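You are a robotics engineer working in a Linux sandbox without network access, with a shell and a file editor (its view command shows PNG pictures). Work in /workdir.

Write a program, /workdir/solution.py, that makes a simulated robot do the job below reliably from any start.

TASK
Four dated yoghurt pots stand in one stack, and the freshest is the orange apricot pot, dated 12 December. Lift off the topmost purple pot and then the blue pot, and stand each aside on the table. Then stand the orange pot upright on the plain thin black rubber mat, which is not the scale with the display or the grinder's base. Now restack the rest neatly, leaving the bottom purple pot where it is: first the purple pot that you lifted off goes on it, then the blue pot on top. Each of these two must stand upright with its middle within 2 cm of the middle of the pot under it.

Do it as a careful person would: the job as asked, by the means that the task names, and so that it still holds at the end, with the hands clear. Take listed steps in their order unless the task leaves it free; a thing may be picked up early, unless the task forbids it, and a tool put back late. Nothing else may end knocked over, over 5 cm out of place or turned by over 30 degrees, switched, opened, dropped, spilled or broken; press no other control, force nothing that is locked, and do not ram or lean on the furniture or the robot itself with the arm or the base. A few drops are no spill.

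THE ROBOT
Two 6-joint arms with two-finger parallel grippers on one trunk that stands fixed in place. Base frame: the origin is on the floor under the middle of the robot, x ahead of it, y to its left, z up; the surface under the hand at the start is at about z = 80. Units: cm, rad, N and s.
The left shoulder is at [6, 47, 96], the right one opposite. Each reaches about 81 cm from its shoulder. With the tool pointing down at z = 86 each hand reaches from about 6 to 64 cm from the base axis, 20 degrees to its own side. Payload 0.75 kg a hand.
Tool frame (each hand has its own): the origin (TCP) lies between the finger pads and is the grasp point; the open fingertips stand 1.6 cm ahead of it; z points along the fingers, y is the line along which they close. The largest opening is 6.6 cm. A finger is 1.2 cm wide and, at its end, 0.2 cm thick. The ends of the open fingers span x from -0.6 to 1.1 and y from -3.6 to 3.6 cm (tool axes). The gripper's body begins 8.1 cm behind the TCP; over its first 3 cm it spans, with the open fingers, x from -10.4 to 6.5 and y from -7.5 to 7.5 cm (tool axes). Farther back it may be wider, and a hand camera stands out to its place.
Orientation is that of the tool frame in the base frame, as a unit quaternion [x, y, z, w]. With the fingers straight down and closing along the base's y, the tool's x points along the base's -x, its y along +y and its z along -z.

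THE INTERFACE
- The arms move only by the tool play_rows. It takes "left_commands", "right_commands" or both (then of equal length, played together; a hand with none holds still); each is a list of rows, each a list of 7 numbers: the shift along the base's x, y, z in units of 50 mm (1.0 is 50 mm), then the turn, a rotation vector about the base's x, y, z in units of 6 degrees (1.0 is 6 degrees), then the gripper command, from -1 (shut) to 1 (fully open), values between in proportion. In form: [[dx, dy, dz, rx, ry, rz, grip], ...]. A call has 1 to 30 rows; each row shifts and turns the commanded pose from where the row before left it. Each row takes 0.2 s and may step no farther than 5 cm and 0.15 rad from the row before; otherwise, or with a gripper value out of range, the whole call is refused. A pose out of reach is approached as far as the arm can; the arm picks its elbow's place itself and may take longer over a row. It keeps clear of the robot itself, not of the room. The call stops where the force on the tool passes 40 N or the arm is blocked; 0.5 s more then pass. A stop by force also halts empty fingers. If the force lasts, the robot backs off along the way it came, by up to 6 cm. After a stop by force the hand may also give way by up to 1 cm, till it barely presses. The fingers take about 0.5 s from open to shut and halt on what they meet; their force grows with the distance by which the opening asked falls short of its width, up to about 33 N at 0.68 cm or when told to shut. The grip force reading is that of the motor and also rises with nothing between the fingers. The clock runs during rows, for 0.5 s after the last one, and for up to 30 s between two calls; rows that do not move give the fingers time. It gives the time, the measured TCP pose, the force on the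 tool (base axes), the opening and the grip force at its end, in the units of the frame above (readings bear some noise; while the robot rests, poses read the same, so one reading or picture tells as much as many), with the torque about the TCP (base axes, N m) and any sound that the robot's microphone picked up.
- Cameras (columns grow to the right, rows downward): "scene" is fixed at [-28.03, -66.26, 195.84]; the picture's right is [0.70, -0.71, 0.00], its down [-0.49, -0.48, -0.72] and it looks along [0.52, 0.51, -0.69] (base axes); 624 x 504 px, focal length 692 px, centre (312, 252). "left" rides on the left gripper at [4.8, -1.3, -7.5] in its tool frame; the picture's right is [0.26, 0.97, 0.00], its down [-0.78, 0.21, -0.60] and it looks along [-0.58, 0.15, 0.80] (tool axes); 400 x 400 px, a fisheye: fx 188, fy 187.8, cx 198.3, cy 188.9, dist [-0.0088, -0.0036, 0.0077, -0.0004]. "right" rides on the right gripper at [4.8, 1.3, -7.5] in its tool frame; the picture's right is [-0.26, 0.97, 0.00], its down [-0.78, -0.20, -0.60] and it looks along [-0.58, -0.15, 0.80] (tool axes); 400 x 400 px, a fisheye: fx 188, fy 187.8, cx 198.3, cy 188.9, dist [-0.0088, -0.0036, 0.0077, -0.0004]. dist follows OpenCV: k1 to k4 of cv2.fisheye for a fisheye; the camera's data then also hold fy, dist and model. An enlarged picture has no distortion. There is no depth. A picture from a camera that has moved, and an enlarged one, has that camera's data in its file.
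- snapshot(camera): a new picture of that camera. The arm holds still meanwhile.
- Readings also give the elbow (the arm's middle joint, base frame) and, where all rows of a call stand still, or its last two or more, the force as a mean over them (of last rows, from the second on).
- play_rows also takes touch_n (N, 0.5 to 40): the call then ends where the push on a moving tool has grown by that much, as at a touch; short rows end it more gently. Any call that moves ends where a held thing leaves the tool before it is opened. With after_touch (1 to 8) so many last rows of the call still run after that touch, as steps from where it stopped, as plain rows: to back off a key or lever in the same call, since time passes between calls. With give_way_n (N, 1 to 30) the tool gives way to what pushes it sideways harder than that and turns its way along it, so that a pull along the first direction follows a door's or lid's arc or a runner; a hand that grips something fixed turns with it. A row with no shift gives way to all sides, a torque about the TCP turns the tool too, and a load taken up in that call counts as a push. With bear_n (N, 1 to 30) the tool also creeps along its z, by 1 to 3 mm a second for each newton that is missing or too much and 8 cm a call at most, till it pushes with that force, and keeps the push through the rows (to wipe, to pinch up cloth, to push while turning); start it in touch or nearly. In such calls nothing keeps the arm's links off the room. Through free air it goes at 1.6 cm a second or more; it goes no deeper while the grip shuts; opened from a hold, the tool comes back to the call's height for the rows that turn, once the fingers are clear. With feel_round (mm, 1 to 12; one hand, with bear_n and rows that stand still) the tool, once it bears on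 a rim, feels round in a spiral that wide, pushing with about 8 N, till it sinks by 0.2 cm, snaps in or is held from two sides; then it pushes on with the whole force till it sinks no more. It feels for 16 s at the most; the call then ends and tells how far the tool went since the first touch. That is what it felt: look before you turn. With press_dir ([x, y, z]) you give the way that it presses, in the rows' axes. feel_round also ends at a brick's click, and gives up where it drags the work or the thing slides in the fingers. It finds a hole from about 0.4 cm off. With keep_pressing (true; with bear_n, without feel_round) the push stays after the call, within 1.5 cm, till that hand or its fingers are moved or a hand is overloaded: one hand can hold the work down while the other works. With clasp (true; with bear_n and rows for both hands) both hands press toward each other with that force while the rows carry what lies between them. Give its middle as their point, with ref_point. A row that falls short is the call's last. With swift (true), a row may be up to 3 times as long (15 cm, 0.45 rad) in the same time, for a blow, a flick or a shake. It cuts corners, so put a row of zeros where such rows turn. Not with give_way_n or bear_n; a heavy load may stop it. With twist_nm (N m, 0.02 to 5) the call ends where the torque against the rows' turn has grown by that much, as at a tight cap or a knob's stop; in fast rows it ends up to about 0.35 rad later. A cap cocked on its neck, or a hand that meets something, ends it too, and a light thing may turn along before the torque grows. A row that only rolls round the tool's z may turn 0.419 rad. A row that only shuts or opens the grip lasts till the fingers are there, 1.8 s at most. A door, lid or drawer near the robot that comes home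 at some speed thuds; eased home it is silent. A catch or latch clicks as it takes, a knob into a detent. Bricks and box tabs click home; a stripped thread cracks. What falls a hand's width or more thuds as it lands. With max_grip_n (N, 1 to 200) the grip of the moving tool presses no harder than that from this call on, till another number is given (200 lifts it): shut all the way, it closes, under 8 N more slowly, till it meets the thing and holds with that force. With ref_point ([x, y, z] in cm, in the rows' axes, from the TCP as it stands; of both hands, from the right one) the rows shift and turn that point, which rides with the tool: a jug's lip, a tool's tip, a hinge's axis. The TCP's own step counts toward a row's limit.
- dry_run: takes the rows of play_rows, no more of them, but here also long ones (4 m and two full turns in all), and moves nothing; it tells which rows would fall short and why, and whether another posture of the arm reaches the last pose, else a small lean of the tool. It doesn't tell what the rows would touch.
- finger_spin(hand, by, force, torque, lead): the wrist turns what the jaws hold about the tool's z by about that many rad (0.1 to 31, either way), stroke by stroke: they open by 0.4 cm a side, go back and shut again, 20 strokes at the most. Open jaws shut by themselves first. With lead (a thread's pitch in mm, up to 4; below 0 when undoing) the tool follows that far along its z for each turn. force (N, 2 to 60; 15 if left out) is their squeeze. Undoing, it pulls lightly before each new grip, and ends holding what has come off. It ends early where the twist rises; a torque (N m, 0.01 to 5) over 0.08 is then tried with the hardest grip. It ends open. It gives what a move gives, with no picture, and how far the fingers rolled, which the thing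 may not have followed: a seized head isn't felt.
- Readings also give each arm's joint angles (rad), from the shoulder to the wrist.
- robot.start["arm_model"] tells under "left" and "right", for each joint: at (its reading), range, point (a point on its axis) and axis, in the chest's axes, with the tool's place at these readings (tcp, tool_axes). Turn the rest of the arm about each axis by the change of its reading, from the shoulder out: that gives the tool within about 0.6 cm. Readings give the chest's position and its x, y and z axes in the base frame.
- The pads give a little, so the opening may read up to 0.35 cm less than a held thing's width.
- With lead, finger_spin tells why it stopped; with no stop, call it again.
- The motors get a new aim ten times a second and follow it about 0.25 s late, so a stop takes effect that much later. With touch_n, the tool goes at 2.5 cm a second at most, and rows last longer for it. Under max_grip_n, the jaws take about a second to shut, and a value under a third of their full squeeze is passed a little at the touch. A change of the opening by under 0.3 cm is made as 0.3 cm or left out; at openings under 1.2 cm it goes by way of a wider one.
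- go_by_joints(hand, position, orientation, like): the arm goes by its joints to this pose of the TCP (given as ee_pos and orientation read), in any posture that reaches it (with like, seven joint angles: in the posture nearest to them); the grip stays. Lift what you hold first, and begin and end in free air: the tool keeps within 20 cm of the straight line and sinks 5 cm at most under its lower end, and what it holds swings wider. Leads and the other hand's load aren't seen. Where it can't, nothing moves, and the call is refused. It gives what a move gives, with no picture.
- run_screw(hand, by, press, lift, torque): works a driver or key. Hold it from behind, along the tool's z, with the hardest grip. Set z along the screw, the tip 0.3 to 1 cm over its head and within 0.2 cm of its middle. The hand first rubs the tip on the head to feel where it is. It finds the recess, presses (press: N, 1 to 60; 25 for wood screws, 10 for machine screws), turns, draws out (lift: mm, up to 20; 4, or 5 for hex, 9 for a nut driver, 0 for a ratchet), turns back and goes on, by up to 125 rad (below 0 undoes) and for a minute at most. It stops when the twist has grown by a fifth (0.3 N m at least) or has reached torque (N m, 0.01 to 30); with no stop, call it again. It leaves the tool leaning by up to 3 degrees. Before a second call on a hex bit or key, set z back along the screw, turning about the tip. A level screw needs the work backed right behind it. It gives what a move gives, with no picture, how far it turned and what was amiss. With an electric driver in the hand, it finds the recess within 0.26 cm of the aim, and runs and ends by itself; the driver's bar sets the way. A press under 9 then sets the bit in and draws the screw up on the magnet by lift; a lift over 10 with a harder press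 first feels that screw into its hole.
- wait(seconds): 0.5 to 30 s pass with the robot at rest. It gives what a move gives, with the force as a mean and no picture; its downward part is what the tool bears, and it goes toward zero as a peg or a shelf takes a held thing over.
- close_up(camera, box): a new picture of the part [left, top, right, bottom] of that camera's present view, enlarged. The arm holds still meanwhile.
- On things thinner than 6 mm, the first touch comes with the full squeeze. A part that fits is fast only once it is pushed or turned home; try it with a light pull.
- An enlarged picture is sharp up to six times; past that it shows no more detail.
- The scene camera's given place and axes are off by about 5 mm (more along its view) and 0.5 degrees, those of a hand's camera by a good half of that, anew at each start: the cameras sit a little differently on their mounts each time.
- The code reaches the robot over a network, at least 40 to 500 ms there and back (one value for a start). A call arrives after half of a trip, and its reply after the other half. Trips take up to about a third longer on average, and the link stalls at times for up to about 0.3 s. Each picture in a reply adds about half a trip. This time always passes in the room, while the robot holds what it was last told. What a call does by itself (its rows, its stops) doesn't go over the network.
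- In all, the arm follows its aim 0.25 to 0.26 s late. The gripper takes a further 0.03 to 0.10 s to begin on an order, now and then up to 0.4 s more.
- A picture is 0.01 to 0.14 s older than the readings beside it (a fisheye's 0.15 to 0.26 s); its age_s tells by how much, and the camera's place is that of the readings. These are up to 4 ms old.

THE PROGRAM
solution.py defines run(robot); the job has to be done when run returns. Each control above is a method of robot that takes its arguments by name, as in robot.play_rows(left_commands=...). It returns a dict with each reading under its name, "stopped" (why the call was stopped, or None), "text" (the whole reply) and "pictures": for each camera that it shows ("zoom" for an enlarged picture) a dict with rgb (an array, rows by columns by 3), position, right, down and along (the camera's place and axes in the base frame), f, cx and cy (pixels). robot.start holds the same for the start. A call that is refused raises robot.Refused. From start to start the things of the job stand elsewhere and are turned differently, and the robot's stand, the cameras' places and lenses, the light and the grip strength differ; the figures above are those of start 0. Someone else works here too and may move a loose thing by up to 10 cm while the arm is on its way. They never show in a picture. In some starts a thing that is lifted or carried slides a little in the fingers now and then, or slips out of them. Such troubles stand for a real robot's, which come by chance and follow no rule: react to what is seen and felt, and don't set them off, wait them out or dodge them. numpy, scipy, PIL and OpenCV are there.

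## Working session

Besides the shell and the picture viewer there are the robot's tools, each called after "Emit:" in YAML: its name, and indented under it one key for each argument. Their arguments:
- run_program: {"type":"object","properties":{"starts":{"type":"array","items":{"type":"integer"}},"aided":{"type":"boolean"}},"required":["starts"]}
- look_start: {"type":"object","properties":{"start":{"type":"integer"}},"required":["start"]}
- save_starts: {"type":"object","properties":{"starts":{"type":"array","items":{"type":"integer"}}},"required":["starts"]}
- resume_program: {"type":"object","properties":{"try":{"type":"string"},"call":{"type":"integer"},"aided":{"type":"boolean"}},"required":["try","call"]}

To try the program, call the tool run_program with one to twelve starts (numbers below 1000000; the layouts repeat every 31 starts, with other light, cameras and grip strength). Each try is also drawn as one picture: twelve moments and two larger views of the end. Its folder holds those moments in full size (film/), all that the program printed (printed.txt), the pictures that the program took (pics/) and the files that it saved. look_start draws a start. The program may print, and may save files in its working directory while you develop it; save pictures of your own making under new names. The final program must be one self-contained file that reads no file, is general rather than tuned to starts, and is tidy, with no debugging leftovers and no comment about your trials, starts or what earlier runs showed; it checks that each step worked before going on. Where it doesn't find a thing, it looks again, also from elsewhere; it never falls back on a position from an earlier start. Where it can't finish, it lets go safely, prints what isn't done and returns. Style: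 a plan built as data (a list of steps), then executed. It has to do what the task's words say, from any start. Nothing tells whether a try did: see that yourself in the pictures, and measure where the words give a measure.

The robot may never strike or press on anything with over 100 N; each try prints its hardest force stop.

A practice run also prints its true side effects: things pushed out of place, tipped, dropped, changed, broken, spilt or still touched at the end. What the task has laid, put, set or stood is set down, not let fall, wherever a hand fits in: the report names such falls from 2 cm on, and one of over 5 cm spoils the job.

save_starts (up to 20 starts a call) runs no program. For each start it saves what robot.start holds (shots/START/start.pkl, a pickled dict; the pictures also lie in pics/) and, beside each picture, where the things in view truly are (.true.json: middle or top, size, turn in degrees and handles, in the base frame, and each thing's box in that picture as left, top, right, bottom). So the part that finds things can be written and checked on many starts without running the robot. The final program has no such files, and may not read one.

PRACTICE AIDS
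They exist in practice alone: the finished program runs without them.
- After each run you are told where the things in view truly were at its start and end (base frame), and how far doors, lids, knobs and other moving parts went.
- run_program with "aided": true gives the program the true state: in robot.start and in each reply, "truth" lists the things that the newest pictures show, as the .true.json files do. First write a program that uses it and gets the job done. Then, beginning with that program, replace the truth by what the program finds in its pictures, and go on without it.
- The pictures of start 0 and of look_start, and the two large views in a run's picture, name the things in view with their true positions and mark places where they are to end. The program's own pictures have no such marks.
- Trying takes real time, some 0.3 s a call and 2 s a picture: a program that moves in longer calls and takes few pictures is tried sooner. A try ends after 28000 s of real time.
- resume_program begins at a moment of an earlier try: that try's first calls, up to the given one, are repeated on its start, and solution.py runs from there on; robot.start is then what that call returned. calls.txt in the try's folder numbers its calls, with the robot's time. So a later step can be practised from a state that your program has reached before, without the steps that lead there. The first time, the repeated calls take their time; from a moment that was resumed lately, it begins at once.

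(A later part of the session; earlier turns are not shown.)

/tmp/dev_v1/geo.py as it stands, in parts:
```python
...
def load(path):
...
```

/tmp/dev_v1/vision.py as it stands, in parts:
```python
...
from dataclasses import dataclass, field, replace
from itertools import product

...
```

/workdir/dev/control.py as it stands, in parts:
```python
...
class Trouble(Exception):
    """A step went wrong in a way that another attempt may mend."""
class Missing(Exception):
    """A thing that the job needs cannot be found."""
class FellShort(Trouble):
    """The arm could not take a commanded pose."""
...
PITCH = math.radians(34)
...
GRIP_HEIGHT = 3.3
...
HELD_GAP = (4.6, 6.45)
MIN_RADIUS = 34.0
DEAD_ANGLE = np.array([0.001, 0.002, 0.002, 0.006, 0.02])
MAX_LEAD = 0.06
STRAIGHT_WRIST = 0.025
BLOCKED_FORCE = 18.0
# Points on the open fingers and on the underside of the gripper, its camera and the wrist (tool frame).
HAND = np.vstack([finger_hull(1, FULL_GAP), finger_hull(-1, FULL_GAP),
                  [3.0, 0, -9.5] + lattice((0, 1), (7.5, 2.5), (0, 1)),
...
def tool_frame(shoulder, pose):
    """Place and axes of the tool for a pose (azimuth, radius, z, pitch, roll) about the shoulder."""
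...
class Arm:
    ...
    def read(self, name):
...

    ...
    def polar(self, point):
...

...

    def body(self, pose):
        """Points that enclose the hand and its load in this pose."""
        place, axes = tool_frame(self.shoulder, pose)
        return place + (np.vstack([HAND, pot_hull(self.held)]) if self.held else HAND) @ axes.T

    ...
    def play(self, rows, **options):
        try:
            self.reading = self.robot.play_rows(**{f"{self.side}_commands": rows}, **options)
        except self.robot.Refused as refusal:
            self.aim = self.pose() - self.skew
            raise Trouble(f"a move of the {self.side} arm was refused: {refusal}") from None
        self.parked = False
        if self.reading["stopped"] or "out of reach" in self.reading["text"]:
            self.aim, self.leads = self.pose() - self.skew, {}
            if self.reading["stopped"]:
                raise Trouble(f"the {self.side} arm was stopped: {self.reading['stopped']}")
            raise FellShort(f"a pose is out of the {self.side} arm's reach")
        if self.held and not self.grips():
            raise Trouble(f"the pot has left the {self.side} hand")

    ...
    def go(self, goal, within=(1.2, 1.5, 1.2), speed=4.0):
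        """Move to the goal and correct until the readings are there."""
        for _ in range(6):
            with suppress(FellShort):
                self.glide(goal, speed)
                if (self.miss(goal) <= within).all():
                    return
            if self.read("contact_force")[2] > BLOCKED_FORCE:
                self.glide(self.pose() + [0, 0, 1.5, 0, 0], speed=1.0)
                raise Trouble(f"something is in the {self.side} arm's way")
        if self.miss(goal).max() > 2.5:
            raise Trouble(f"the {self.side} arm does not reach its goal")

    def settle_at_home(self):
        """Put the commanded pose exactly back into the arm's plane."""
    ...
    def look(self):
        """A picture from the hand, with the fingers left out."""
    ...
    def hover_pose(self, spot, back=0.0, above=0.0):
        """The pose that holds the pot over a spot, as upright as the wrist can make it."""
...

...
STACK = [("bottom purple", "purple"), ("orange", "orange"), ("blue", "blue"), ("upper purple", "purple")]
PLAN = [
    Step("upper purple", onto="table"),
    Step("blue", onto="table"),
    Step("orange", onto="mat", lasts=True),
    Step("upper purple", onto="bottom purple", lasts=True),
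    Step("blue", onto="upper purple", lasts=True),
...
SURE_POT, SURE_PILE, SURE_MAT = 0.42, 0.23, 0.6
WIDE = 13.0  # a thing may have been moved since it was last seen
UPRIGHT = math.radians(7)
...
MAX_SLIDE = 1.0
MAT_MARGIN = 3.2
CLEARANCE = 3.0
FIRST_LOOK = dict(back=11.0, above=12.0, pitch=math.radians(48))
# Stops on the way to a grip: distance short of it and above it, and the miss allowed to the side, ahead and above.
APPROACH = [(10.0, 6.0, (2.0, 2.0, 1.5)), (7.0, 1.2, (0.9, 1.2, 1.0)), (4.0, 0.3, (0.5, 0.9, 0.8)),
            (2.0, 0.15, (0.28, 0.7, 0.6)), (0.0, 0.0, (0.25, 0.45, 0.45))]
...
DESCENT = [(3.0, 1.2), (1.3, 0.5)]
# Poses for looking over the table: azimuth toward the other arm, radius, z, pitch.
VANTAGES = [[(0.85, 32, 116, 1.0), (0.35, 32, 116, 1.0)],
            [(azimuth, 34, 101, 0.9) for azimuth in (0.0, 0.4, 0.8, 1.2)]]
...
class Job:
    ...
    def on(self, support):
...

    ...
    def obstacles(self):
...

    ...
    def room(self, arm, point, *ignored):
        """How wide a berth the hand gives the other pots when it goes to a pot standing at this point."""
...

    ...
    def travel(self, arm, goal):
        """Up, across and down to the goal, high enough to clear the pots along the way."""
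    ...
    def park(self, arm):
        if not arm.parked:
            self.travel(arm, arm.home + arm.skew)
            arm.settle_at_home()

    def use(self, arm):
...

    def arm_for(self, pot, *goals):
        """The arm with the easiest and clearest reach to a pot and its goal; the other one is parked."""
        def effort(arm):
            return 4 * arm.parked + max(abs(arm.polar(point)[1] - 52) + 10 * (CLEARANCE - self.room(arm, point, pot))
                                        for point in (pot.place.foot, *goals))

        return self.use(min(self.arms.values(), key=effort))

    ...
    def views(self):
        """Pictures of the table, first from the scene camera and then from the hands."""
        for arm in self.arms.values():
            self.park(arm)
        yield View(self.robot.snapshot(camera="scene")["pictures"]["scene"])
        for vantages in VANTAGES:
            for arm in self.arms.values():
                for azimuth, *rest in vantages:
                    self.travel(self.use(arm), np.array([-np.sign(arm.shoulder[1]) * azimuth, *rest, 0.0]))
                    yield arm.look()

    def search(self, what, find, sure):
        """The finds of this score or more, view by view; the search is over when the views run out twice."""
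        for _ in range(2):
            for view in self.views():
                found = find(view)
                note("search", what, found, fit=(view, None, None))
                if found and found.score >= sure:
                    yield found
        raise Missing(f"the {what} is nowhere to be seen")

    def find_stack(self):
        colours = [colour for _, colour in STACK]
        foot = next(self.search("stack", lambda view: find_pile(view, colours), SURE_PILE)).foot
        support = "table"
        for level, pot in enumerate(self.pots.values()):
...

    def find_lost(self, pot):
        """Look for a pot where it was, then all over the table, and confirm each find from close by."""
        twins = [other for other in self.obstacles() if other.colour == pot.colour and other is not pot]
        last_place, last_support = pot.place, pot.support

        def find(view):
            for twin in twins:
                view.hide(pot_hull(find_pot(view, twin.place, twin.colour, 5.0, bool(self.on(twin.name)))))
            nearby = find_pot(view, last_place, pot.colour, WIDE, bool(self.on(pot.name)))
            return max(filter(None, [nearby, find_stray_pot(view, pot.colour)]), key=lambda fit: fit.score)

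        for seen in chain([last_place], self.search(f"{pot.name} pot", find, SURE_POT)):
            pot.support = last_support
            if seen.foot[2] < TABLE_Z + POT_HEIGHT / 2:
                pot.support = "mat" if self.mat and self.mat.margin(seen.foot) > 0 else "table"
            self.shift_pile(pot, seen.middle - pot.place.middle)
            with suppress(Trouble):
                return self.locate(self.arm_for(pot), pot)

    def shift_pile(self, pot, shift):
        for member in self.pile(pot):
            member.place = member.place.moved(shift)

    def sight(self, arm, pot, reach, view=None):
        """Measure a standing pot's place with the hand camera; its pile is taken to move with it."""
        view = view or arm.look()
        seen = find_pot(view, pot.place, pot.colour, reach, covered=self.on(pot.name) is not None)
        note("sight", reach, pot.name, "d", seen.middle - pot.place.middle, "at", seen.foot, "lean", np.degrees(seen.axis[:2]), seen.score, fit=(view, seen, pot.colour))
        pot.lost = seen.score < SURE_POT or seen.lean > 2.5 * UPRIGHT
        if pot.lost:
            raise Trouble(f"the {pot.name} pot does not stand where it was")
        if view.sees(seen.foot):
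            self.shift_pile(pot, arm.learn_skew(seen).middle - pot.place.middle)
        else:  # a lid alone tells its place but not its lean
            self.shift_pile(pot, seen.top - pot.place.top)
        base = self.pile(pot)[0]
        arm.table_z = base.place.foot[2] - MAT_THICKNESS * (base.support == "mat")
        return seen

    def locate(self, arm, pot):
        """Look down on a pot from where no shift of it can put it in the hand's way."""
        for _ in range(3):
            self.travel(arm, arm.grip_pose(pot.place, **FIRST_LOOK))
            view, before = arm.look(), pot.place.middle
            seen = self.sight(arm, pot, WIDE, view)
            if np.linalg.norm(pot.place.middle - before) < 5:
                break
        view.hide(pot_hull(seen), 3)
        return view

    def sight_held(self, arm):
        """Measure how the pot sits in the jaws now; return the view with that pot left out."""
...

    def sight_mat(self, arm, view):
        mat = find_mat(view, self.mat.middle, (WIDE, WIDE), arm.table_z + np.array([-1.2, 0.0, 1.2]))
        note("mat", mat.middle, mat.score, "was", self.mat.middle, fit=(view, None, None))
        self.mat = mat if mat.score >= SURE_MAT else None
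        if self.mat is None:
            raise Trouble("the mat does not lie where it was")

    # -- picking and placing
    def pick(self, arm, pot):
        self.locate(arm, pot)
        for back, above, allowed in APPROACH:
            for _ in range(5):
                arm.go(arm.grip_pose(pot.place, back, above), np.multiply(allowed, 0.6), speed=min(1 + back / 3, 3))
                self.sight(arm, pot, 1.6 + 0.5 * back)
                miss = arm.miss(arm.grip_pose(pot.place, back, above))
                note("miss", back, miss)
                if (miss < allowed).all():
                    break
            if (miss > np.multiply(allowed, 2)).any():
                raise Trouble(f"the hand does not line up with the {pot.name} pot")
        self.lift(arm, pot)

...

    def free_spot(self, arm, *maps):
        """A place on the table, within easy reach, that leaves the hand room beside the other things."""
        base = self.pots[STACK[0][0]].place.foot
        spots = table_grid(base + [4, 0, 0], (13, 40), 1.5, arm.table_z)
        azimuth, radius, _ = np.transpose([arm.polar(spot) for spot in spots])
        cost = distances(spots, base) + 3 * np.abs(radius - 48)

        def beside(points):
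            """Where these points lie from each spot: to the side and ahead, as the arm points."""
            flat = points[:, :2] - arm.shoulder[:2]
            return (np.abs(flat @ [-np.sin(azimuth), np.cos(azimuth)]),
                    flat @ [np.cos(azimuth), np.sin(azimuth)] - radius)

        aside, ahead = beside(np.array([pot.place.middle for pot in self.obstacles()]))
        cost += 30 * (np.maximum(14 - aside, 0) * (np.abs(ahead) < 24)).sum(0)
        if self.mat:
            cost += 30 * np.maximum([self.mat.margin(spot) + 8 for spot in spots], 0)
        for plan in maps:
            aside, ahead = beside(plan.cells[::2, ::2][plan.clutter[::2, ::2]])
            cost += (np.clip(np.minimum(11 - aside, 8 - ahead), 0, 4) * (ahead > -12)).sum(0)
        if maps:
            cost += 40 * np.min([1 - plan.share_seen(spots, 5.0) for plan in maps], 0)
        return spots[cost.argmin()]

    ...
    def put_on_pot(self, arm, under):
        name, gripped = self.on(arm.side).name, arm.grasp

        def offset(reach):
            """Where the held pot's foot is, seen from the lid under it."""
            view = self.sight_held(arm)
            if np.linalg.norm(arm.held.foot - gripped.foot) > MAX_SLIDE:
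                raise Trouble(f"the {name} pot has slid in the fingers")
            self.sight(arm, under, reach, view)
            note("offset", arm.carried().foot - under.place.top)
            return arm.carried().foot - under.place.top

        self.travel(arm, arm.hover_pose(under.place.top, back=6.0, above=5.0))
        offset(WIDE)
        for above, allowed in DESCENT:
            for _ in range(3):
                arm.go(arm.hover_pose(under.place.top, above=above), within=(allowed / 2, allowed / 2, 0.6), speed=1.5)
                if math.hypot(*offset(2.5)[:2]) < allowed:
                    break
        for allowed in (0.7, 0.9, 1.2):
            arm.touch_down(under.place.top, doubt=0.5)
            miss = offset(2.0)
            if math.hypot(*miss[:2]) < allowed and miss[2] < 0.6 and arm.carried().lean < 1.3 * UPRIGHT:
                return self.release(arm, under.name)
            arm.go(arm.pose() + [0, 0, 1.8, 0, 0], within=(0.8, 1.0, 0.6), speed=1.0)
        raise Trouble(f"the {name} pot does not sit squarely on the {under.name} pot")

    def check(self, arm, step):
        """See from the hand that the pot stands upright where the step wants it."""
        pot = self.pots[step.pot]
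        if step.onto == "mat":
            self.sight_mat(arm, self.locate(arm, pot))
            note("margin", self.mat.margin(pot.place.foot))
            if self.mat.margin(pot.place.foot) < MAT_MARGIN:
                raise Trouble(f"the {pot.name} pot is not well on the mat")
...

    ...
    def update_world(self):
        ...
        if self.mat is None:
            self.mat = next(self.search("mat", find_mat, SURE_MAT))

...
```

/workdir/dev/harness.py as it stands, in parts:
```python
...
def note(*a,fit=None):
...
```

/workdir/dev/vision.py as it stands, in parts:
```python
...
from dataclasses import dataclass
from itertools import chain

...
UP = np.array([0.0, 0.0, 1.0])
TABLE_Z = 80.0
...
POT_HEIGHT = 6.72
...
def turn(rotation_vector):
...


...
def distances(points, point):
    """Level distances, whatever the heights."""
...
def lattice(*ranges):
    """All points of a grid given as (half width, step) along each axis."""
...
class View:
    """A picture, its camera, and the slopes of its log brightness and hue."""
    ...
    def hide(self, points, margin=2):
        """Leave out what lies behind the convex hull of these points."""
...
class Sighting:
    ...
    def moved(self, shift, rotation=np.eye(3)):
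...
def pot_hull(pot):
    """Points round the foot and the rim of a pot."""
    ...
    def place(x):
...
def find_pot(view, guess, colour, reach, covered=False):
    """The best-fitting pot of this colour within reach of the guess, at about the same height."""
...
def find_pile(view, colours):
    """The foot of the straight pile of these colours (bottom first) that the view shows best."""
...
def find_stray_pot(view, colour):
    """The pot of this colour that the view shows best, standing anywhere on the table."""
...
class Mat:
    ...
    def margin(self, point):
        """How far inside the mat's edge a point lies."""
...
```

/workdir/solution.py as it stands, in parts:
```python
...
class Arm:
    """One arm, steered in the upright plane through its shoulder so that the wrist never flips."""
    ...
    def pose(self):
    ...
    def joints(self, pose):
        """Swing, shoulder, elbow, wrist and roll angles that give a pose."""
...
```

View /workdir/runs/015_start9/film.png

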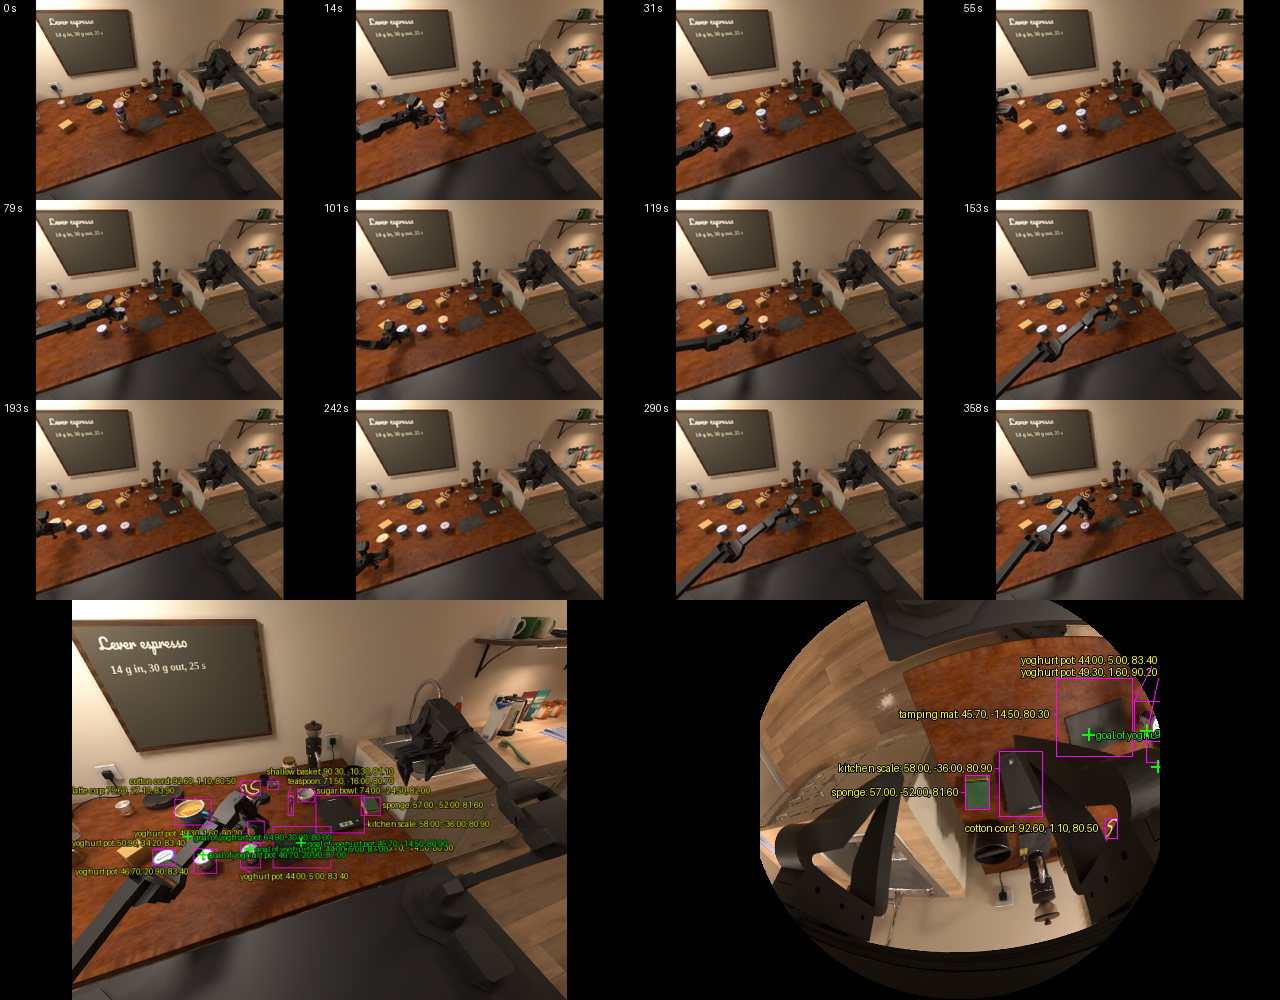

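```bash
cd /workdir && ls shots | head -50 | tr '\n' ' '; python3 - <<'E'
import pickle,numpy as np,math
np.set_printoptions(precision=2,suppress=True,linewidth=200)
st=pickle.load(open('shots/0/start.pkl','rb'))
m=st['arm_model']['left']
for k,v in m.items(): print(k,np.array(v))
import solution as S
class R: start=st
a=S.Arm(R,'left')
print(a.links,a.shoulder,a.joints(a.pose()),st['left_joint angles'])
for pitch in (26,34,48,60):
  for z in (83,90,97,104):
    print(pitch,z,' '.join('%d:%s'%(r,np.round(a.joints([0,r,z,math.radians(pitch),0])[1:4],2)) for r in (24,28,31,34,65,70,74)))
E
awk '/STEP Step\(pot=.orange/{f=1} f' runs/015_start4/notes.txt | grep -vE "truth|miss|down" | cut -c1-230 | sed -n 33,50p
```

```text
0 1 10 11 12 13 14 15 16 17 18 19 2 20 21 22 23 24 25 26 27 28 29 3 30 31 32 33 34 35 36 37 38 39 4 5 6 7 8 9 at [ 0.   -0.34  0.    1.58 -0.    1.9   0.  ]
range [[-3.05  3.05]
 [-1.82  1.22]
 [ 0.    0.  ]
 [ 0.03  3.11]
 [-3.05  3.05]
 [-1.83  2.2 ]
 [-3.05  3.05]]
point [[ 6.   47.   -4.81]
 [ 6.   47.    0.  ]
 [ 6.   47.    0.  ]
 [ 1.7  47.01 30.28]
 [20.67 46.97 36.63]
 [30.15 46.96 39.81]
 [30.08 46.96 29.33]]
axis [[ 0.    0.   -1.  ]
 [ 0.    1.    0.  ]
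 [ 0.    0.    0.  ]
 [ 0.    1.    0.  ]
 [-0.95  0.   -0.32]
 [ 0.    1.    0.  ]
 [ 0.01 -0.    1.  ]]
slides [False False False False False False False]
tcp [30.02 46.96 19.83]
tool_axes [[-1.   -0.    0.01]
 [-0.    1.    0.  ]
 [-0.01  0.   -1.  ]]
[30.58 30.   19.98] [ 6. 47. 96.] [-0.    1.71  1.39  1.9  -0.  ] [0.002, -0.337, 0.0, 1.585, 0.0, 1.901, 0.003]
26 83 24:[ 0.76  2.9  -1.69] 28:[ 0.94  2.78 -1.39] 31:[ 0.99  2.69 -1.24] 34:[ 1.    2.59 -1.13] 65:[ 0.58  1.35 -0.32] 70:[ 0.45  1.06 -0.17] 74:[ 0.3   0.77 -0.01]
26 90 24:[ 1.8   2.92 -0.67] 28:[ 1.61  2.8  -0.73] 31:[ 1.52  2.7  -0.73] 34:[ 1.43  2.6  -0.71] 65:[ 0.73  1.36 -0.18] 70:[ 0.58  1.07 -0.03] 74:[0.43 0.77 0.11]
26 97 24:[2.35 2.76 0.04] 28:[ 2.07  2.68 -0.15] 31:[ 1.91  2.6  -0.24] 34:[ 1.77  2.51 -0.28] 65:[ 0.85  1.31 -0.  ] 70:[0.69 1.02 0.13] 74:[0.52 0.7  0.27]
26 104 24:[2.47 2.55 0.37] 28:[2.25 2.49 0.21] 31:[2.1  2.43 0.12] 34:[1.96 2.36 0.06] 65:[0.94 1.2  0.19] 70:[0.75 0.89 0.32] 74:[0.55 0.53 0.48]
34 83 24:[ 1.13  2.89 -1.17] 28:[ 1.17  2.76 -0.99] 31:[ 1.16  2.66 -0.9 ] 34:[ 1.14  2.55 -0.82] 65:[ 0.6   1.29 -0.1 ] 70:[0.45 0.98 0.06] 74:[0.29 0.64 0.24]
34 90 24:[ 1.97  2.84 -0.28] 28:[ 1.74  2.72 -0.39] 31:[ 1.62  2.63 -0.41] 34:[ 1.52  2.53 -0.41] 65:[0.74 1.27 0.06] 70:[0.57 0.96 0.2 ] 74:[0.4  0.62 0.37]
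34 97 24:[2.32 2.67 0.24] 28:[2.07 2.58 0.08] 31:[1.93 2.51 0.01] 34:[ 1.8   2.42 -0.03] 65:[0.84 1.2  0.23] 70:[0.66 0.88 0.37] 74:[0.46 0.5  0.55]
34 104 24:[2.4  2.45 0.54] 28:[2.2  2.39 0.41] 31:[2.07 2.33 0.33] 34:[1.94 2.26 0.28] 65:[0.91 1.07 0.43] 70:[0.7  0.71 0.58] 74:[0.36 0.07 0.88]
48 83 24:[ 1.51  2.78 -0.44] 28:[ 1.41  2.65 -0.4 ] 31:[ 1.35  2.55 -0.36] 34:[ 1.29  2.44 -0.32] 65:[0.58 1.1  0.32] 70:[0.39 0.72 0.5 ] 74:[0.03 0.   0.87]
48 90 24:[1.99 2.68 0.15] 28:[1.8  2.57 0.06] 31:[1.68 2.48 0.04] 34:[1.57 2.38 0.03] 65:[0.69 1.05 0.48] 70:[0.48 0.66 0.66] 74:[0.14 0.   0.98]
48 97 24:[2.2  2.5  0.54] 28:[2.01 2.41 0.43] 31:[1.88 2.34 0.38] 34:[1.76 2.25 0.35] 65:[0.76 0.94 0.66] 70:[0.51 0.49 0.87] 74:[0.26 0.   1.09]
48 104 24:[2.26 2.28 0.81] 28:[2.09 2.21 0.71] 31:[1.97 2.15 0.66] 34:[1.86 2.08 0.62] 65:[0.78 0.74 0.88] 70:[0.38 0.   1.22] 74:[0.36 0.   1.2 ]
60 83 24:[ 1.59  2.65 -0.02] 28:[ 1.47  2.52 -0.01] 31:[1.39 2.42 0.01] 34:[1.31 2.31 0.05] 65:[0.5  0.85 0.7 ] 70:[0.19 0.24 1.  ] 74:[0.07 0.   1.11]
60 90 24:[1.92 2.54 0.43] 28:[1.75 2.42 0.37] 31:[1.64 2.33 0.35] 34:[1.54 2.24 0.35] 65:[0.58 0.77 0.86] 70:[0.19 0.   1.23] 74:[0.17 0.   1.22]
60 97 24:[2.07 2.36 0.76] 28:[1.91 2.27 0.69] 31:[1.79 2.19 0.65] 34:[1.68 2.1  0.63] 65:[0.61 0.59 1.07] 70:[0.3  0.   1.34] 74:[0.28 0.   1.33]
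60 104 24:[2.12 2.15 1.02] 28:[1.97 2.07 0.95] 31:[1.86 1.99 0.91] 34:[1.76 1.91 0.89] 65:[0.47 0.07 1.44] 70:[0.4  0.   1.45] 74:[0.38 0.   1.42]
[123 218s]   glide right to [  0.73  71.5  100.     0.86   0.  ] lead [-0.11 -0.6  -6.    6.  ] err [-0.08 -1.13 -2.18  1.7  -0.06]
[124 219s]   glide right to [  0.73  71.5  100.     0.86   0.  ] lead [ 0.26  1.92 -0.47 -1.32] err [-0.01 -1.66 -0.74  2.46 -0.27]
[125 220s]   glide right to [  0.73  71.5  100.     0.86   0.  ] lead [ 0.27  2.03 -6.    1.79] err [-0.01 -0.93 -2.56  1.97 -0.22]
[126 222s]   glide right to [  0.73  71.5  100.     0.86   0.  ] lead [ 0.16  3.95 -5.27  0.71] err [ 0.07 -0.61 -1.12 -0.48  0.27]
[127 227s] STOPPED stopped in row 19 (right hand): the arm was blocked; the commanded pose is now the measured one
[127 227s] TEXT ['stops so far: 1', 'stopped in row 19 (right hand): the arm was blocked; the commanded pose is now the measured one']
[127 227s] TROUBLE the right arm was stopped: stopped in row 19 (right hand): the arm was blocked; the commanded pose is now the measured one
[128 228s] TEXT ['right hand out of reach, approached as far as the arm can: row 4 (row 4: joint 3 at its end (1 is at the shoulder); short by 1.2 cm and 0.017 rad)', 'stops so far: 1']
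[129 230s] TEXT ['right hand out of reach, approached as far as the arm can: row 4 (row 4: joint 3 at its end (1 is at the shoulder); short by 1.3 cm and 0.017 rad)', 'stops so far: 1']
[130 232s] TEXT ['right hand out of reach, approached as far as the arm can: row 4 (row 4: joint 3 at its end (1 is at the shoulder); short by 1.4 cm and 0.017 rad)', 'stops so far: 1']
[131 233s] TEXT ['right hand out of reach, approached as far as the arm can: row 4 (row 4: joint 3 at its end (1 is at the shoulder); short by 1.3 cm and 0.017 rad)', 'stops so far: 1']
[132 235s] TEXT ['right hand out of reach, approached as far as the arm can: row 4 (row 4: joint 3 at its end (1 is at the shoulder); short by 1.2 cm and 0.017 rad)', 'stops so far: 1']
[133 236s] TEXT ['right hand out of reach, approached as far as the arm can: row 3 (row 3: joint 3 at its end (1 is at the shoulder); short by 0.6 cm and 0.0 rad)', 'stops so far: 1']
[133 236s] TROUBLE the right arm does not reach its goal
[134 238s] TEXT ['right hand out of reach, approached as far as the arm can: row 3 (row 3: joint 3 at its end (1 is at the shoulder); short by 0.5 cm and 0.0 rad)', 'stops so far: 1']
[135 239s] TEXT ['right hand out of reach, approached as far as the arm can: row 3 (row 3: joint 3 at its end (1 is at the shoulder); short by 0.6 cm and 0.0 rad)', 'stops so far: 1']
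[136 240s] TEXT ['right hand out of reach, approached as far as the arm can: row 4 (row 4: joint 3 at its end (1 is at the shoulder); short by 1.4 cm and 0.017 rad)', 'stops so far: 1']
[137 242s] TEXT ['right hand out of reach, approached as far as the arm can: row 4 (row 4: joint 3 at its end (1 is at the shoulder); short by 1.4 cm and 0.017 rad)', 'stops so far: 1']
```

```bash
cd /workdir && sed -n 120,135p runs/015_start4/calls.txt | cut -c1-250; python3 - <<'E'
import pickle,numpy as np
L=pickle.load(open('runs/015_start4/log.pkl','rb'))
for e in L[-3:]: print(e['n'],e['line'][:80],e['reading']['right_joint angles'])
E
cat dev/play.py | head -30; ls runs/015_start4 runs/015_start4/film
```

```text
120 213.3 s play_rows
121 214.7 s play_rows
122 215.0 s snapshot
123 218.2 s play_rows
124 219.4 s play_rows
125 220.5 s play_rows
126 221.8 s play_rows
127 226.9 s play_rows
128 228.5 s play_rows
129 230.1 s play_rows
130 231.6 s play_rows
131 233.2 s play_rows
132 234.8 s play_rows
133 236.2 s play_rows
134 237.5 s play_rows
135 238.9 s play_rows
110 sight 13.00 orange d [-3.31  8.7   0.62] at [44.92  3.62 82.15] lean [0.34 1.06] [0.789, 0.08, 0.0, 1.957, -0.017, 0.37, 0.021]
115 search orange pot Sighting(foot=array([68.17,  8.38, 80.75]), axis=array([-0.1 , [0.002, -0.337, 0.0, 1.587, 0.0, 1.899, -0.003]
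122 sight 13.00 orange d [ 6.94 -4.97  0.19] at [74.59  3.44 80.93] lean [3.2  0.06] [0.731, 1.025, 0.0, 0.424, 0.0, 0.986, 0.0]
import sys,pickle,re; sys.path.insert(0,'/workdir/dev')
import numpy as np
a,b=sys.argv[1].split('_'); side=sys.argv[2]; run=f'/workdir/runs/{a}_start{b}'
L=pickle.load(open(run+'/log.pkl','rb')); sh=np.array([6,47 if side=='left' else -47]); out=[]; cur=None
for l in open(run+'/notes.txt'):
    m=re.search(r'glide (\w+) to \[\s*(\S+)\s+(\S+)\s+(\S+)',l)
    if m:
        cur=m[1]
        if cur==side: out.append('%.3f'%float(m[2]) if 0 else '>'+m[2])
    m=re.search(r'#(\d+) (sight|held)',l)
    if m and cur==side:
        e=L[int(m[1])]; f,ax,sc=e['fit']; mid=f+3.36*ax
        if sc<.4: continue
        T=np.array([t[1] for t in e['truth'] if t[0]=='yog']); t=T[np.linalg.norm((T-mid)*[1,1,3],axis=1).argmin()]
        az=lambda p:np.arctan2(p[1]-sh[1],p[0]-sh[0])
        q=e['reading'][side+'_joint angles'] if e['reading'] and side+'_joint angles' in e['reading'] else [0]*7
        out.append('[%s q%.3f w%.2f E%+.1f]'%(m[2][0],q[0],q[4],57.3*(az(t)-az(mid))))
print(' '.join(out[:int(sys.argv[3])]))
runs/015_start4:
calls.txt
film
film.png
log.pkl
notes.txt
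pics
printed.txt
solution.py

runs/015_start4/film:
00_0s.png
01_17s.png
02_35s.png
03_58s.png
04_83s.png
05_104s.png
06_131s.png
07_152s.png
08_190s.png
09_239s.png
10_282s.png
11_347s.png
```

View /workdir/runs/015_start4/film.png

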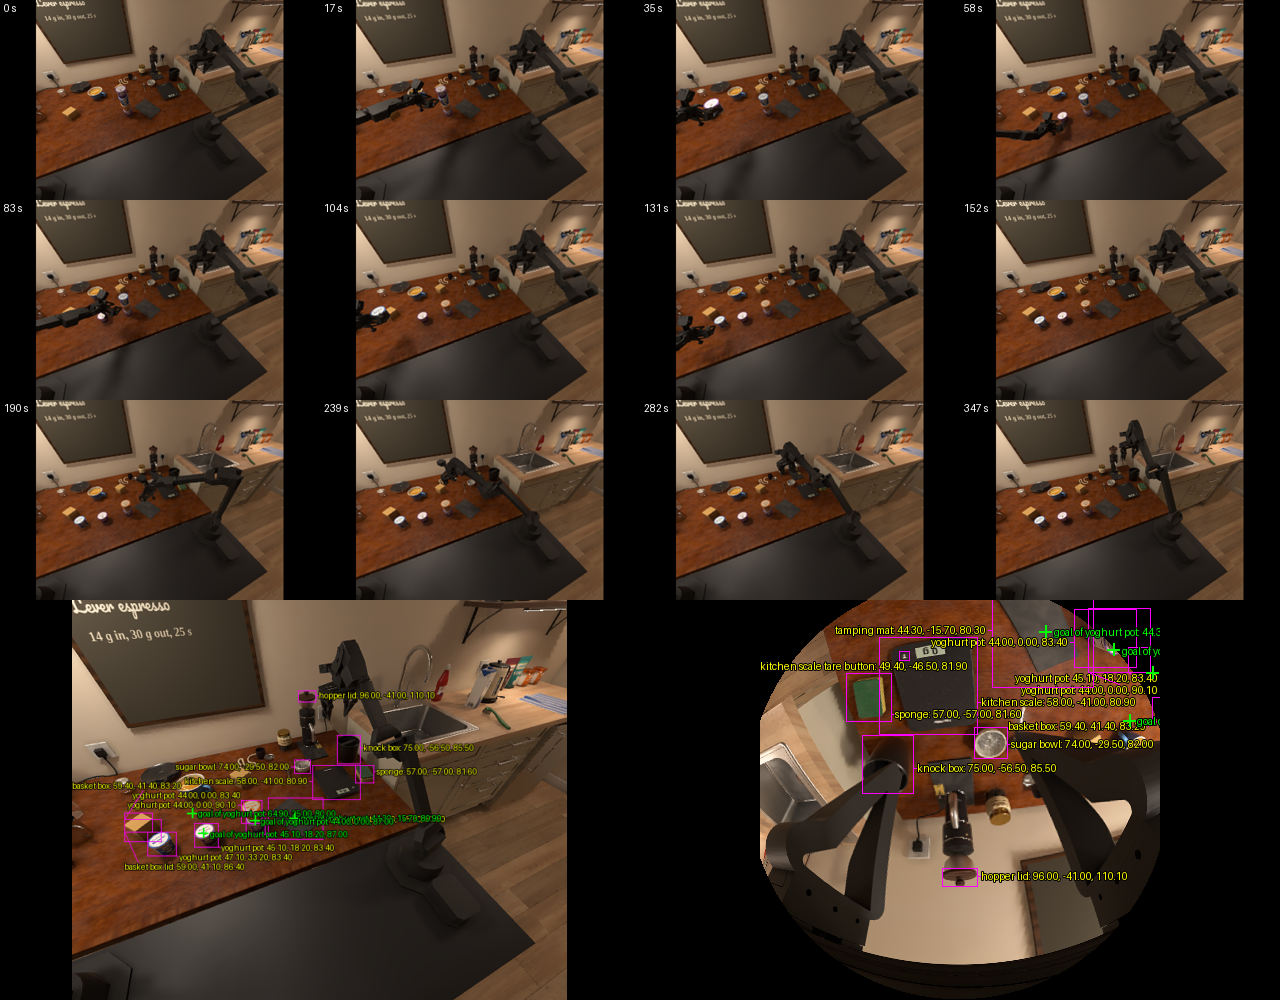

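```bash
cd /workdir && python3 - <<'E'
import glob,re,numpy as np
Z=[];R=[]
for f in glob.glob('runs/01[234]_*/notes.txt'):
    t=open(f).read()
    for m in re.finditer(r'sight \S+ [a-z ]+ d \[.*?\] at \[\s*\S+\s+\S+\s+(\S+?)\s*\] lean .* (\S+)\n',t):
        if float(m[2])>0.42: Z.append((float(m[1])-80+3.36)%6.72-3.36)
    R.append((max([(float(m[2]),float(m[3]),m[1]) for m in re.finditer(r'glide (\w+) to \[\s*\S+\s+(\S+)\s+(\S+)',t)],default=(0,0,'')),f[5:16]))
print(len(Z),np.percentile(Z,[0,0.1,1,50,99,99.9,100]))
print(sorted(R)[-14:])
E
cat > dev/exp_near.py <<'E'
def run(robot):
    job=Job(robot)
    for side in ('left','right'):
      arm=job.arms[side]
      for az in (0.0,0.5):
        az=-np.sign(arm.shoulder[1])*az
        for z in (83.3,84.5,89.3,96):
            p0,a0=tool_frame(arm.shoulder,arm.aim)
            poses=[np.array([az,40,z,PITCH,0])]+[np.array([az,r,z,PITCH,0]) for r in range(36,21,-1)]
            fr=[(p0,a0)]+[tool_frame(arm.shoulder,p) for p in poses]
            rows=[[*((p1-p0)/5).tolist(),*(Rotation.from_matrix(a1@a0.T).as_rotvec(degrees=True)/6).tolist(),1.0] for (p0,a0),(p1,a1) in zip(fr,fr[1:])]
            r=robot.dry_run(**{side+'_commands':rows})
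            print(side,az,z,r['text'][:230].replace('\n',' | '))
      break
E
cat dev/vision.py dev/control.py dev/harness.py dev/exp_near.py > solution.py
```

```text
1337 [-1.55    -1.51648 -1.1464  -0.14     1.71     1.96984  1.99   ]
[((64.37, 93.56, 'right'), '012_start24'), ((64.4, 92.9, 'right'), '014_start37'), ((64.54, 91.07, 'right'), '014_start32'), ((64.56, 92.37, 'right'), '013_start29'), ((67.28, 93.5, 'right'), '012_start19'), ((67.34, 93.31, 'right'), '012_start21'), ((67.4, 93.25, 'left'), '012_start22'), ((68.28, 92.93, 'right'), '014_start16'), ((68.51, 85.33, 'left'), '012_start16'), ((68.62, 93.45, 'right'), '014_start36'), ((68.98, 93.42, 'left'), '013_start22'), ((69.24, 92.86, 'left'), '013_start16'), ((71.23, 92.97, 'left'), '012_start18'), ((71.4, 92.09, 'left'), '013_start30')]
```

Emit:
run_program:
  starts: [0]
  aided: true

```text
start 0: the program ran to its end; ended at 5 s after 10 calls; force stops 0; side effects: none; picture: runs/016_start0/film.png
truly, at the start (base frame, cm): yoghurt pot middle [44.0, 0.0, 103.5], turned -90.0 degrees; wooden table top [64.9, 25.0, 80.0], turned -90.0 degrees; yoghurt pot middle [44.0, 0.0, 96.8], turned -90.0 degrees; yoghurt pot middle [44.0, 0.0, 90.1], turned -90.0 degrees; tamping mat middle [44.6, -17.7, 80.3], turned -152.0 degrees; yoghurt pot middle [44.0, 0.0, 83.4], turned -90.0 degrees; kitchen scale tare button middle [49.4, -46.5, 81.9], slid to -0.0 (shut 0.0, open 0.2); basket box lid middle [59.0, 41.1, 86.4], turned to -0.0 degrees (shut 0.0, open 150.0); espresso cup middle [52.5, 66.0, 82.8], turned 180.0 degrees; basket box middle [59.4, 41.4, 83.2], turned 132.0 degrees; sponge middle [57.0, -57.0, 81.6]; kitchen scale middle [58.0, -41.0, 80.9], turned -90.0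 degrees
truly, at the end (base frame, cm): yoghurt pot middle [44.0, 0.0, 103.5], turned -90.0 degrees; wooden table top [64.9, 25.0, 80.0], turned -90.0 degrees; yoghurt pot middle [44.0, 0.0, 96.8], turned -90.0 degrees; yoghurt pot middle [44.0, 0.0, 90.1], turned -90.0 degrees; tamping mat middle [44.6, -17.7, 80.3], turned -152.0 degrees; yoghurt pot middle [44.0, 0.0, 83.4], turned -90.0 degrees; kitchen scale tare button middle [49.4, -46.5, 81.9], slid to -0.0 (shut 0.0, open 0.2); basket box lid middle [59.0, 41.1, 86.4], turned to -0.0 degrees (shut 0.0, open 150.0); espresso cup middle [52.5, 66.0, 82.8], turned 180.0 degrees; basket box middle [59.4, 41.4, 83.2], turned 132.0 degrees; sponge middle [57.0, -57.0, 81.6]; kitchen scale middle [58.0, -41.0, 80.9], turned -90.0 degrees
truly, parts that move: kitchen scale tare button slides from 0 (shut) to 2 (open) mm: -0 at the start, -0 to -0 on the way, -0 at the end; basket box lid turns from 0 (shut) to 150 (open) degrees: -0 at the start, -0 to -0 on the way, -0 at the end
left -0.0 83.3 left hand would fall short: row 14, 15, 16 (row 14: the arm would meet the robot's body; short by 0.9 cm and 0.0 rad; no clear posture reaches the last pose from here; it does with the tool turned by [0.0, 0.262, 0.0] rad about th
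left -0.0 84.5 left hand would fall short: row 15, 16 (row 15: joint 3 at its end (1 is at the shoulder); short by 1.1 cm and 0.0 rad; no clear posture reaches the last pose from here; it does with the tool turned by [-0.105, 0.192, -0.157] rad 
left -0.0 89.3 every row is in reach
left -0.0 96 every row is in reach
left -0.5 83.3 left hand would fall short: row 1, 2, 3, 4, 5, 6, 7, 14, 15, 16 (row 1: the arm can't take that pose from this posture; short by 9.1 cm and 0.262 rad; no clear posture reaches the last pose from here; it does with the tool turned 
left -0.5 84.5 left hand would fall short: row 15, 16 (row 15: the arm would meet the robot's body; short by 1.2 cm and 0.0 rad; no clear posture reaches the last pose from here; it does with the tool turned by [0.122, 0.227, 0.0] rad about the 
left -0.5 89.3 every row is in reach
left -0.5 96 every row is in reach
```

```bash
cd /workdir && cp dev/control.py dev/control_v14.py && python3 - <<'E'
p='dev/control.py'; s=open(p).read()
def rep(a,b):
    global s
    assert s.count(a)==1,(s.count(a),a)
    s=s.replace(a,b)
rep('''MIN_RADIUS = 34.0
''','''MIN_RADIUS = 31.0
MIN_BEND = 0.65
RUN_UP = 6.0  # level way that the open fingers need to pass under a lid
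''')
rep('''    def body(self, pose):
''','''    def max_radius(self, z, pitch=PITCH):
        """How far out the tool gets while the elbow is bent enough to steer by."""
        upper, fore, hand = self.links
        span = math.hypot(upper + fore * math.cos(MIN_BEND), fore * math.sin(MIN_BEND))
        rise = z - self.shoulder[2] + hand * math.sin(pitch)
        return math.sqrt(span ** 2 - rise ** 2) + hand * math.cos(pitch)

    def overreach(self, foot):
        """How much too near or too far a pot standing here is for this arm."""
        _, radius, z = self.polar(foot)
        return max(MIN_RADIUS + RUN_UP - radius, radius - self.max_radius(z + GRIP_HEIGHT + CLEARANCE), 0.0)

    def require_reach(self, foot, what):
        if self.overreach(foot) > 0:
            raise Trouble(f"the {what} is out of the {self.side} arm's reach")

    def body(self, pose):
''')
rep('''        """Move to the goal and correct until the readings are there."""
''','''        """Move to the goal and correct until the readings are there."""
        goal = np.array([goal[0], min(goal[1], self.max_radius(*goal[2:4])), *goal[2:]])
''')
rep('''            raise Trouble(f"the {self.side} arm does not reach its goal")''','''            raise FellShort(f"the {self.side} arm does not reach its goal")''')
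rep('''MAT_MARGIN = 3.2
CLEARANCE = 3.0
''','''MAT_MARGIN = 3.2
''')
rep('''BLOCKED_FORCE = 18.0
''','''BLOCKED_FORCE = 18.0
CLEARANCE = 3.0
''')
rep('''        if not arm.parked:
            self.travel(arm, arm.home + arm.skew)
            arm.settle_at_home()
''','''        if arm.held:
            self.travel(arm, WAITING)
        elif not arm.parked:
            with suppress(FellShort):
                self.travel(arm, arm.home + arm.skew)
            arm.settle_at_home()
''')
rep('''# Poses for looking over''','''# Where a hand waits with its pot while something is being looked for.
WAITING = np.array([0.0, 36.0, 108.0, PITCH, 0.0])
# Poses for looking over''')
rep('''            return 4 * arm.parked + max(abs(arm.polar(point)[1] - 52) + 10 * (CLEARANCE - self.room(arm, point, pot))
                                        for point in (pot.place.foot, *goals))
''','''            points = pot.place.foot, *goals
            strain = max(abs(arm.polar(point)[1] - 52) - 10 * self.room(arm, point, pot) for point in points)
            return arm.overreach(points[0]), arm.overreach(points[-1]), strain + 4 * arm.parked
''')
rep('''        """Pictures of the table, first from the scene camera and then from the hands."""
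        for arm in self.arms.values():
            self.park(arm)
        yield View(self.robot.snapshot(camera="scene")["pictures"]["scene"])
        for vantages in VANTAGES:
            for arm in self.arms.values():
                for azimuth, *rest in vantages:
                    self.travel(self.use(arm), np.array([-np.sign(arm.shoulder[1]) * azimuth, *rest, 0.0]))
                    yield arm.look()

    def search(self, what, find, sure):
        """The finds of this score or more, view by view; the search is over when the views run out twice."""
        for _ in range(2):
            for view in self.views():
                found = find(view)
                note("search", what, found, fit=(view, None, None))
                if found and found.score >= sure:
                    yield found
        raise Missing(f"the {what} is nowhere to be seen")

    def find_stack(self):
        colours = [colour for _, colour in STACK]
        foot = next(self.search("stack", lambda view: find_pile(view, colours), SURE_PILE)).foot
''','''        """Pictures of the table from the scene camera and then from the empty hands, twice over."""
        for _ in range(2):
            for arm in self.arms.values():
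                self.park(arm)
            yield View(self.robot.snapshot(camera="scene")["pictures"]["scene"])
            for vantages, arm in product(VANTAGES, [arm for arm in self.arms.values() if not arm.held]):
                for azimuth, *rest in vantages:
                    self.travel(self.use(arm), np.array([-np.sign(arm.shoulder[1]) * azimuth, *rest, 0.0]))
                    yield arm.look()

    def search(self, what, find, sure):
        """The first find of this score or more, going from view to view."""
        for view in self.views():
            found = find(view)
            note("search", what, found, fit=(view, None, None))
            if found and found.score >= sure:
                return found
        raise Missing(f"the {what} is nowhere to be seen")

    def find_stack(self):
        colours = [colour for _, colour in STACK]
        foot = self.search("stack", lambda view: find_pile(view, colours), SURE_PILE).foot
''')
a=s.index('    def find_lost(self, pot):'); b=s.index('    def shift_pile(')
s=s[:a]+'''    def guesses(self, pot):
        """Places and supports that a lost pot may have: as before, in its pile elsewhere, or on its own."""
        pile, support = self.pile(pot), pot.support
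        twins = [other for other in self.obstacles() if other.colour == pot.colour and other not in pile]
        yield pot.place, support
        for view in self.views():
            for twin in twins:
                view.hide(pot_hull(find_pot(view, twin.place, twin.colour, 5.0, bool(self.on(twin.name)))))
            base = find_pile(view, [member.colour for member in pile]) if len(pile) > 1 else None
            note("pile", base, fit=(view, None, None))
            if base and base.score >= SURE_PILE:
                yield base.moved(pile.index(pot) * POT_HEIGHT * UP), support
            stray = find_stray_pot(view, pot.colour)
            note("stray", stray)
            if stray and stray.score >= SURE_POT:
                yield stray, "mat" if self.mat and self.mat.margin(stray.foot) > 0 else "table"

    def find_lost(self, pot):
        """Try each guess of a pot's place until a look from close by confirms one."""
        places, last_support = {member: member.place for member in self.pile(pot)}, pot.support
        for place, pot.support in self.guesses(pot):
            self.shift_pile(pot, place.middle - pot.place.middle)
            with suppress(Trouble):
                return self.locate(self.arm_for(pot), pot)
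            pot.support = last_support
            for member in places:
                member.place = places[member]
        raise Missing(f"the {pot.name} pot is nowhere to be seen")

'''+s[b:]
rep('''        pot.lost = seen.score < SURE_POT or seen.lean > 2.5 * UPRIGHT
''','''        level = round((seen.foot[2] - TABLE_Z) / POT_HEIGHT)
        pot.lost = seen.score < SURE_POT or seen.lean > 2.5 * UPRIGHT or level != self.pile(pot).index(pot)
''')
rep('''        self.mat = mat if mat.score >= SURE_MAT else None
        if self.mat is None:
            raise Trouble("the mat does not lie where it was")
''','''        self.mat = mat if mat.score >= SURE_MAT else None
        return self.mat
''')
rep('''    def sight_mat(self, arm, view):
''','''    def sight_mat(self, arm, view):
        """Measure the mat's place in a view from the hand; a mat that it does not show counts as lost."""
''')
rep('''        self.locate(arm, pot)
        for back, above, allowed in APPROACH:
''','''        self.locate(arm, pot)
        arm.require_reach(pot.place.foot, f"{pot.name} pot")
        for back, above, allowed in APPROACH:
''')
rep('''        for _ in range(3):
            before = self.mat.middle
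            self.travel(arm, arm.hover_pose(before, back=14.0, above=12.0))
            self.sight_mat(arm, self.sight_held(arm))
            if np.linalg.norm(self.mat.middle - before) < 5:
                break
        spots = self.mat.middle + lattice((4.5, 1.5), (1.5, 1.5), (0, 1)) @ turn(self.mat.yaw * UP).T
        spot = min(spots, key=lambda spot: distances(spot, self.mat.middle) - 3 * self.room(arm, spot))
''','''        for back, above in MAT_LOOKS:
            before = self.mat.middle
            self.travel(arm, arm.hover_pose(before, back, above))
            if not self.sight_mat(arm, self.sight_held(arm)):
                self.mat = self.search("mat", find_mat, SURE_MAT)
            elif distances(self.mat.middle, before) < 5:
                break
        else:
            raise Trouble("the hand does not see the mat")
        spots = self.mat.middle + lattice((4.5, 1.5), (1.5, 1.5), (0, 1)) @ turn(self.mat.yaw * UP).T
        spot = min(spots, key=lambda spot: (arm.overreach(spot),
                                            distances(spot, self.mat.middle) - 3 * self.room(arm, spot)))
        arm.require_reach(spot, "mat")
''')
rep('''# Where a hand waits''','''# Poses for finding the mat with a pot in the hand: distance short of it and above it.
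MAT_LOOKS = [(14.0, 12.0), (14.0, 12.0), (8.0, 18.0), (20.0, 16.0)]
# Where a hand waits''')
rep('''        offset(WIDE)
''','''        offset(WIDE)
        arm.require_reach(under.place.top, f"{under.name} pot")
''')
rep('''            self.sight_mat(arm, self.locate(arm, pot))
            note("margin"''','''            if not self.sight_mat(arm, self.locate(arm, pot)):
                raise Trouble("the mat does not lie where it was")
            note("margin"''')
rep('''            self.mat = next(self.search("mat", find_mat, SURE_MAT))''','''            self.mat = self.search("mat", find_mat, SURE_MAT)''')
# spots
rep('''    def free_spot(self, arm, *maps):
        """A place on the table, within easy reach, that leaves the hand room beside the other things."""
''','''    def goal(self, step):
        """Where a step is to stand its pot, as far as that is known yet."""
        if step.onto in self.pots:
            return self.pots[step.onto].place.top
        if step.onto == "mat" and self.mat:
            return self.mat.middle
        return self.pots[STACK[0][0]].place.foot

    def free_spot(self, arm, pot, *maps):
        """A place on the table, within easy reach, that leaves the hand room beside the other things."""
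''')
rep('''        cost = distances(spots, base) + 3 * np.abs(radius - 48)
''','''        final = self.goal(next(step for step in PLAN if step.pot == pot.name and step.lasts))
        fetcher = min([arm, *self.arms.values()], key=lambda other: other.overreach(final))
        cost = distances(spots, base) + 3 * np.abs(radius - 48)
        cost += [300 * max(arm.overreach(spot + shift * UP), fetcher.overreach(spot)) for spot in spots]
''')
open(p,'w').write(s)
p='dev/vision.py'; s=open(p).read()
rep('from itertools import chain','from itertools import product')
open(p,'w').write(s)
E
grep -n "free_spot\|def survey" dev/control.py
```

```text
597:    def free_spot(self, arm, pot, *maps):
629:    def survey(self, arm):
631:        spot = self.free_spot(arm)
635:        note("survey", spot, self.free_spot(arm, arm.survey), fit=(view, None, None))
639:        spot = self.free_spot(arm, *maps)
644:            before, spot = spot, self.free_spot(arm, *maps)
728:            arm = self.arm_for(pot, self.free_spot(self.arms["left"]))
```

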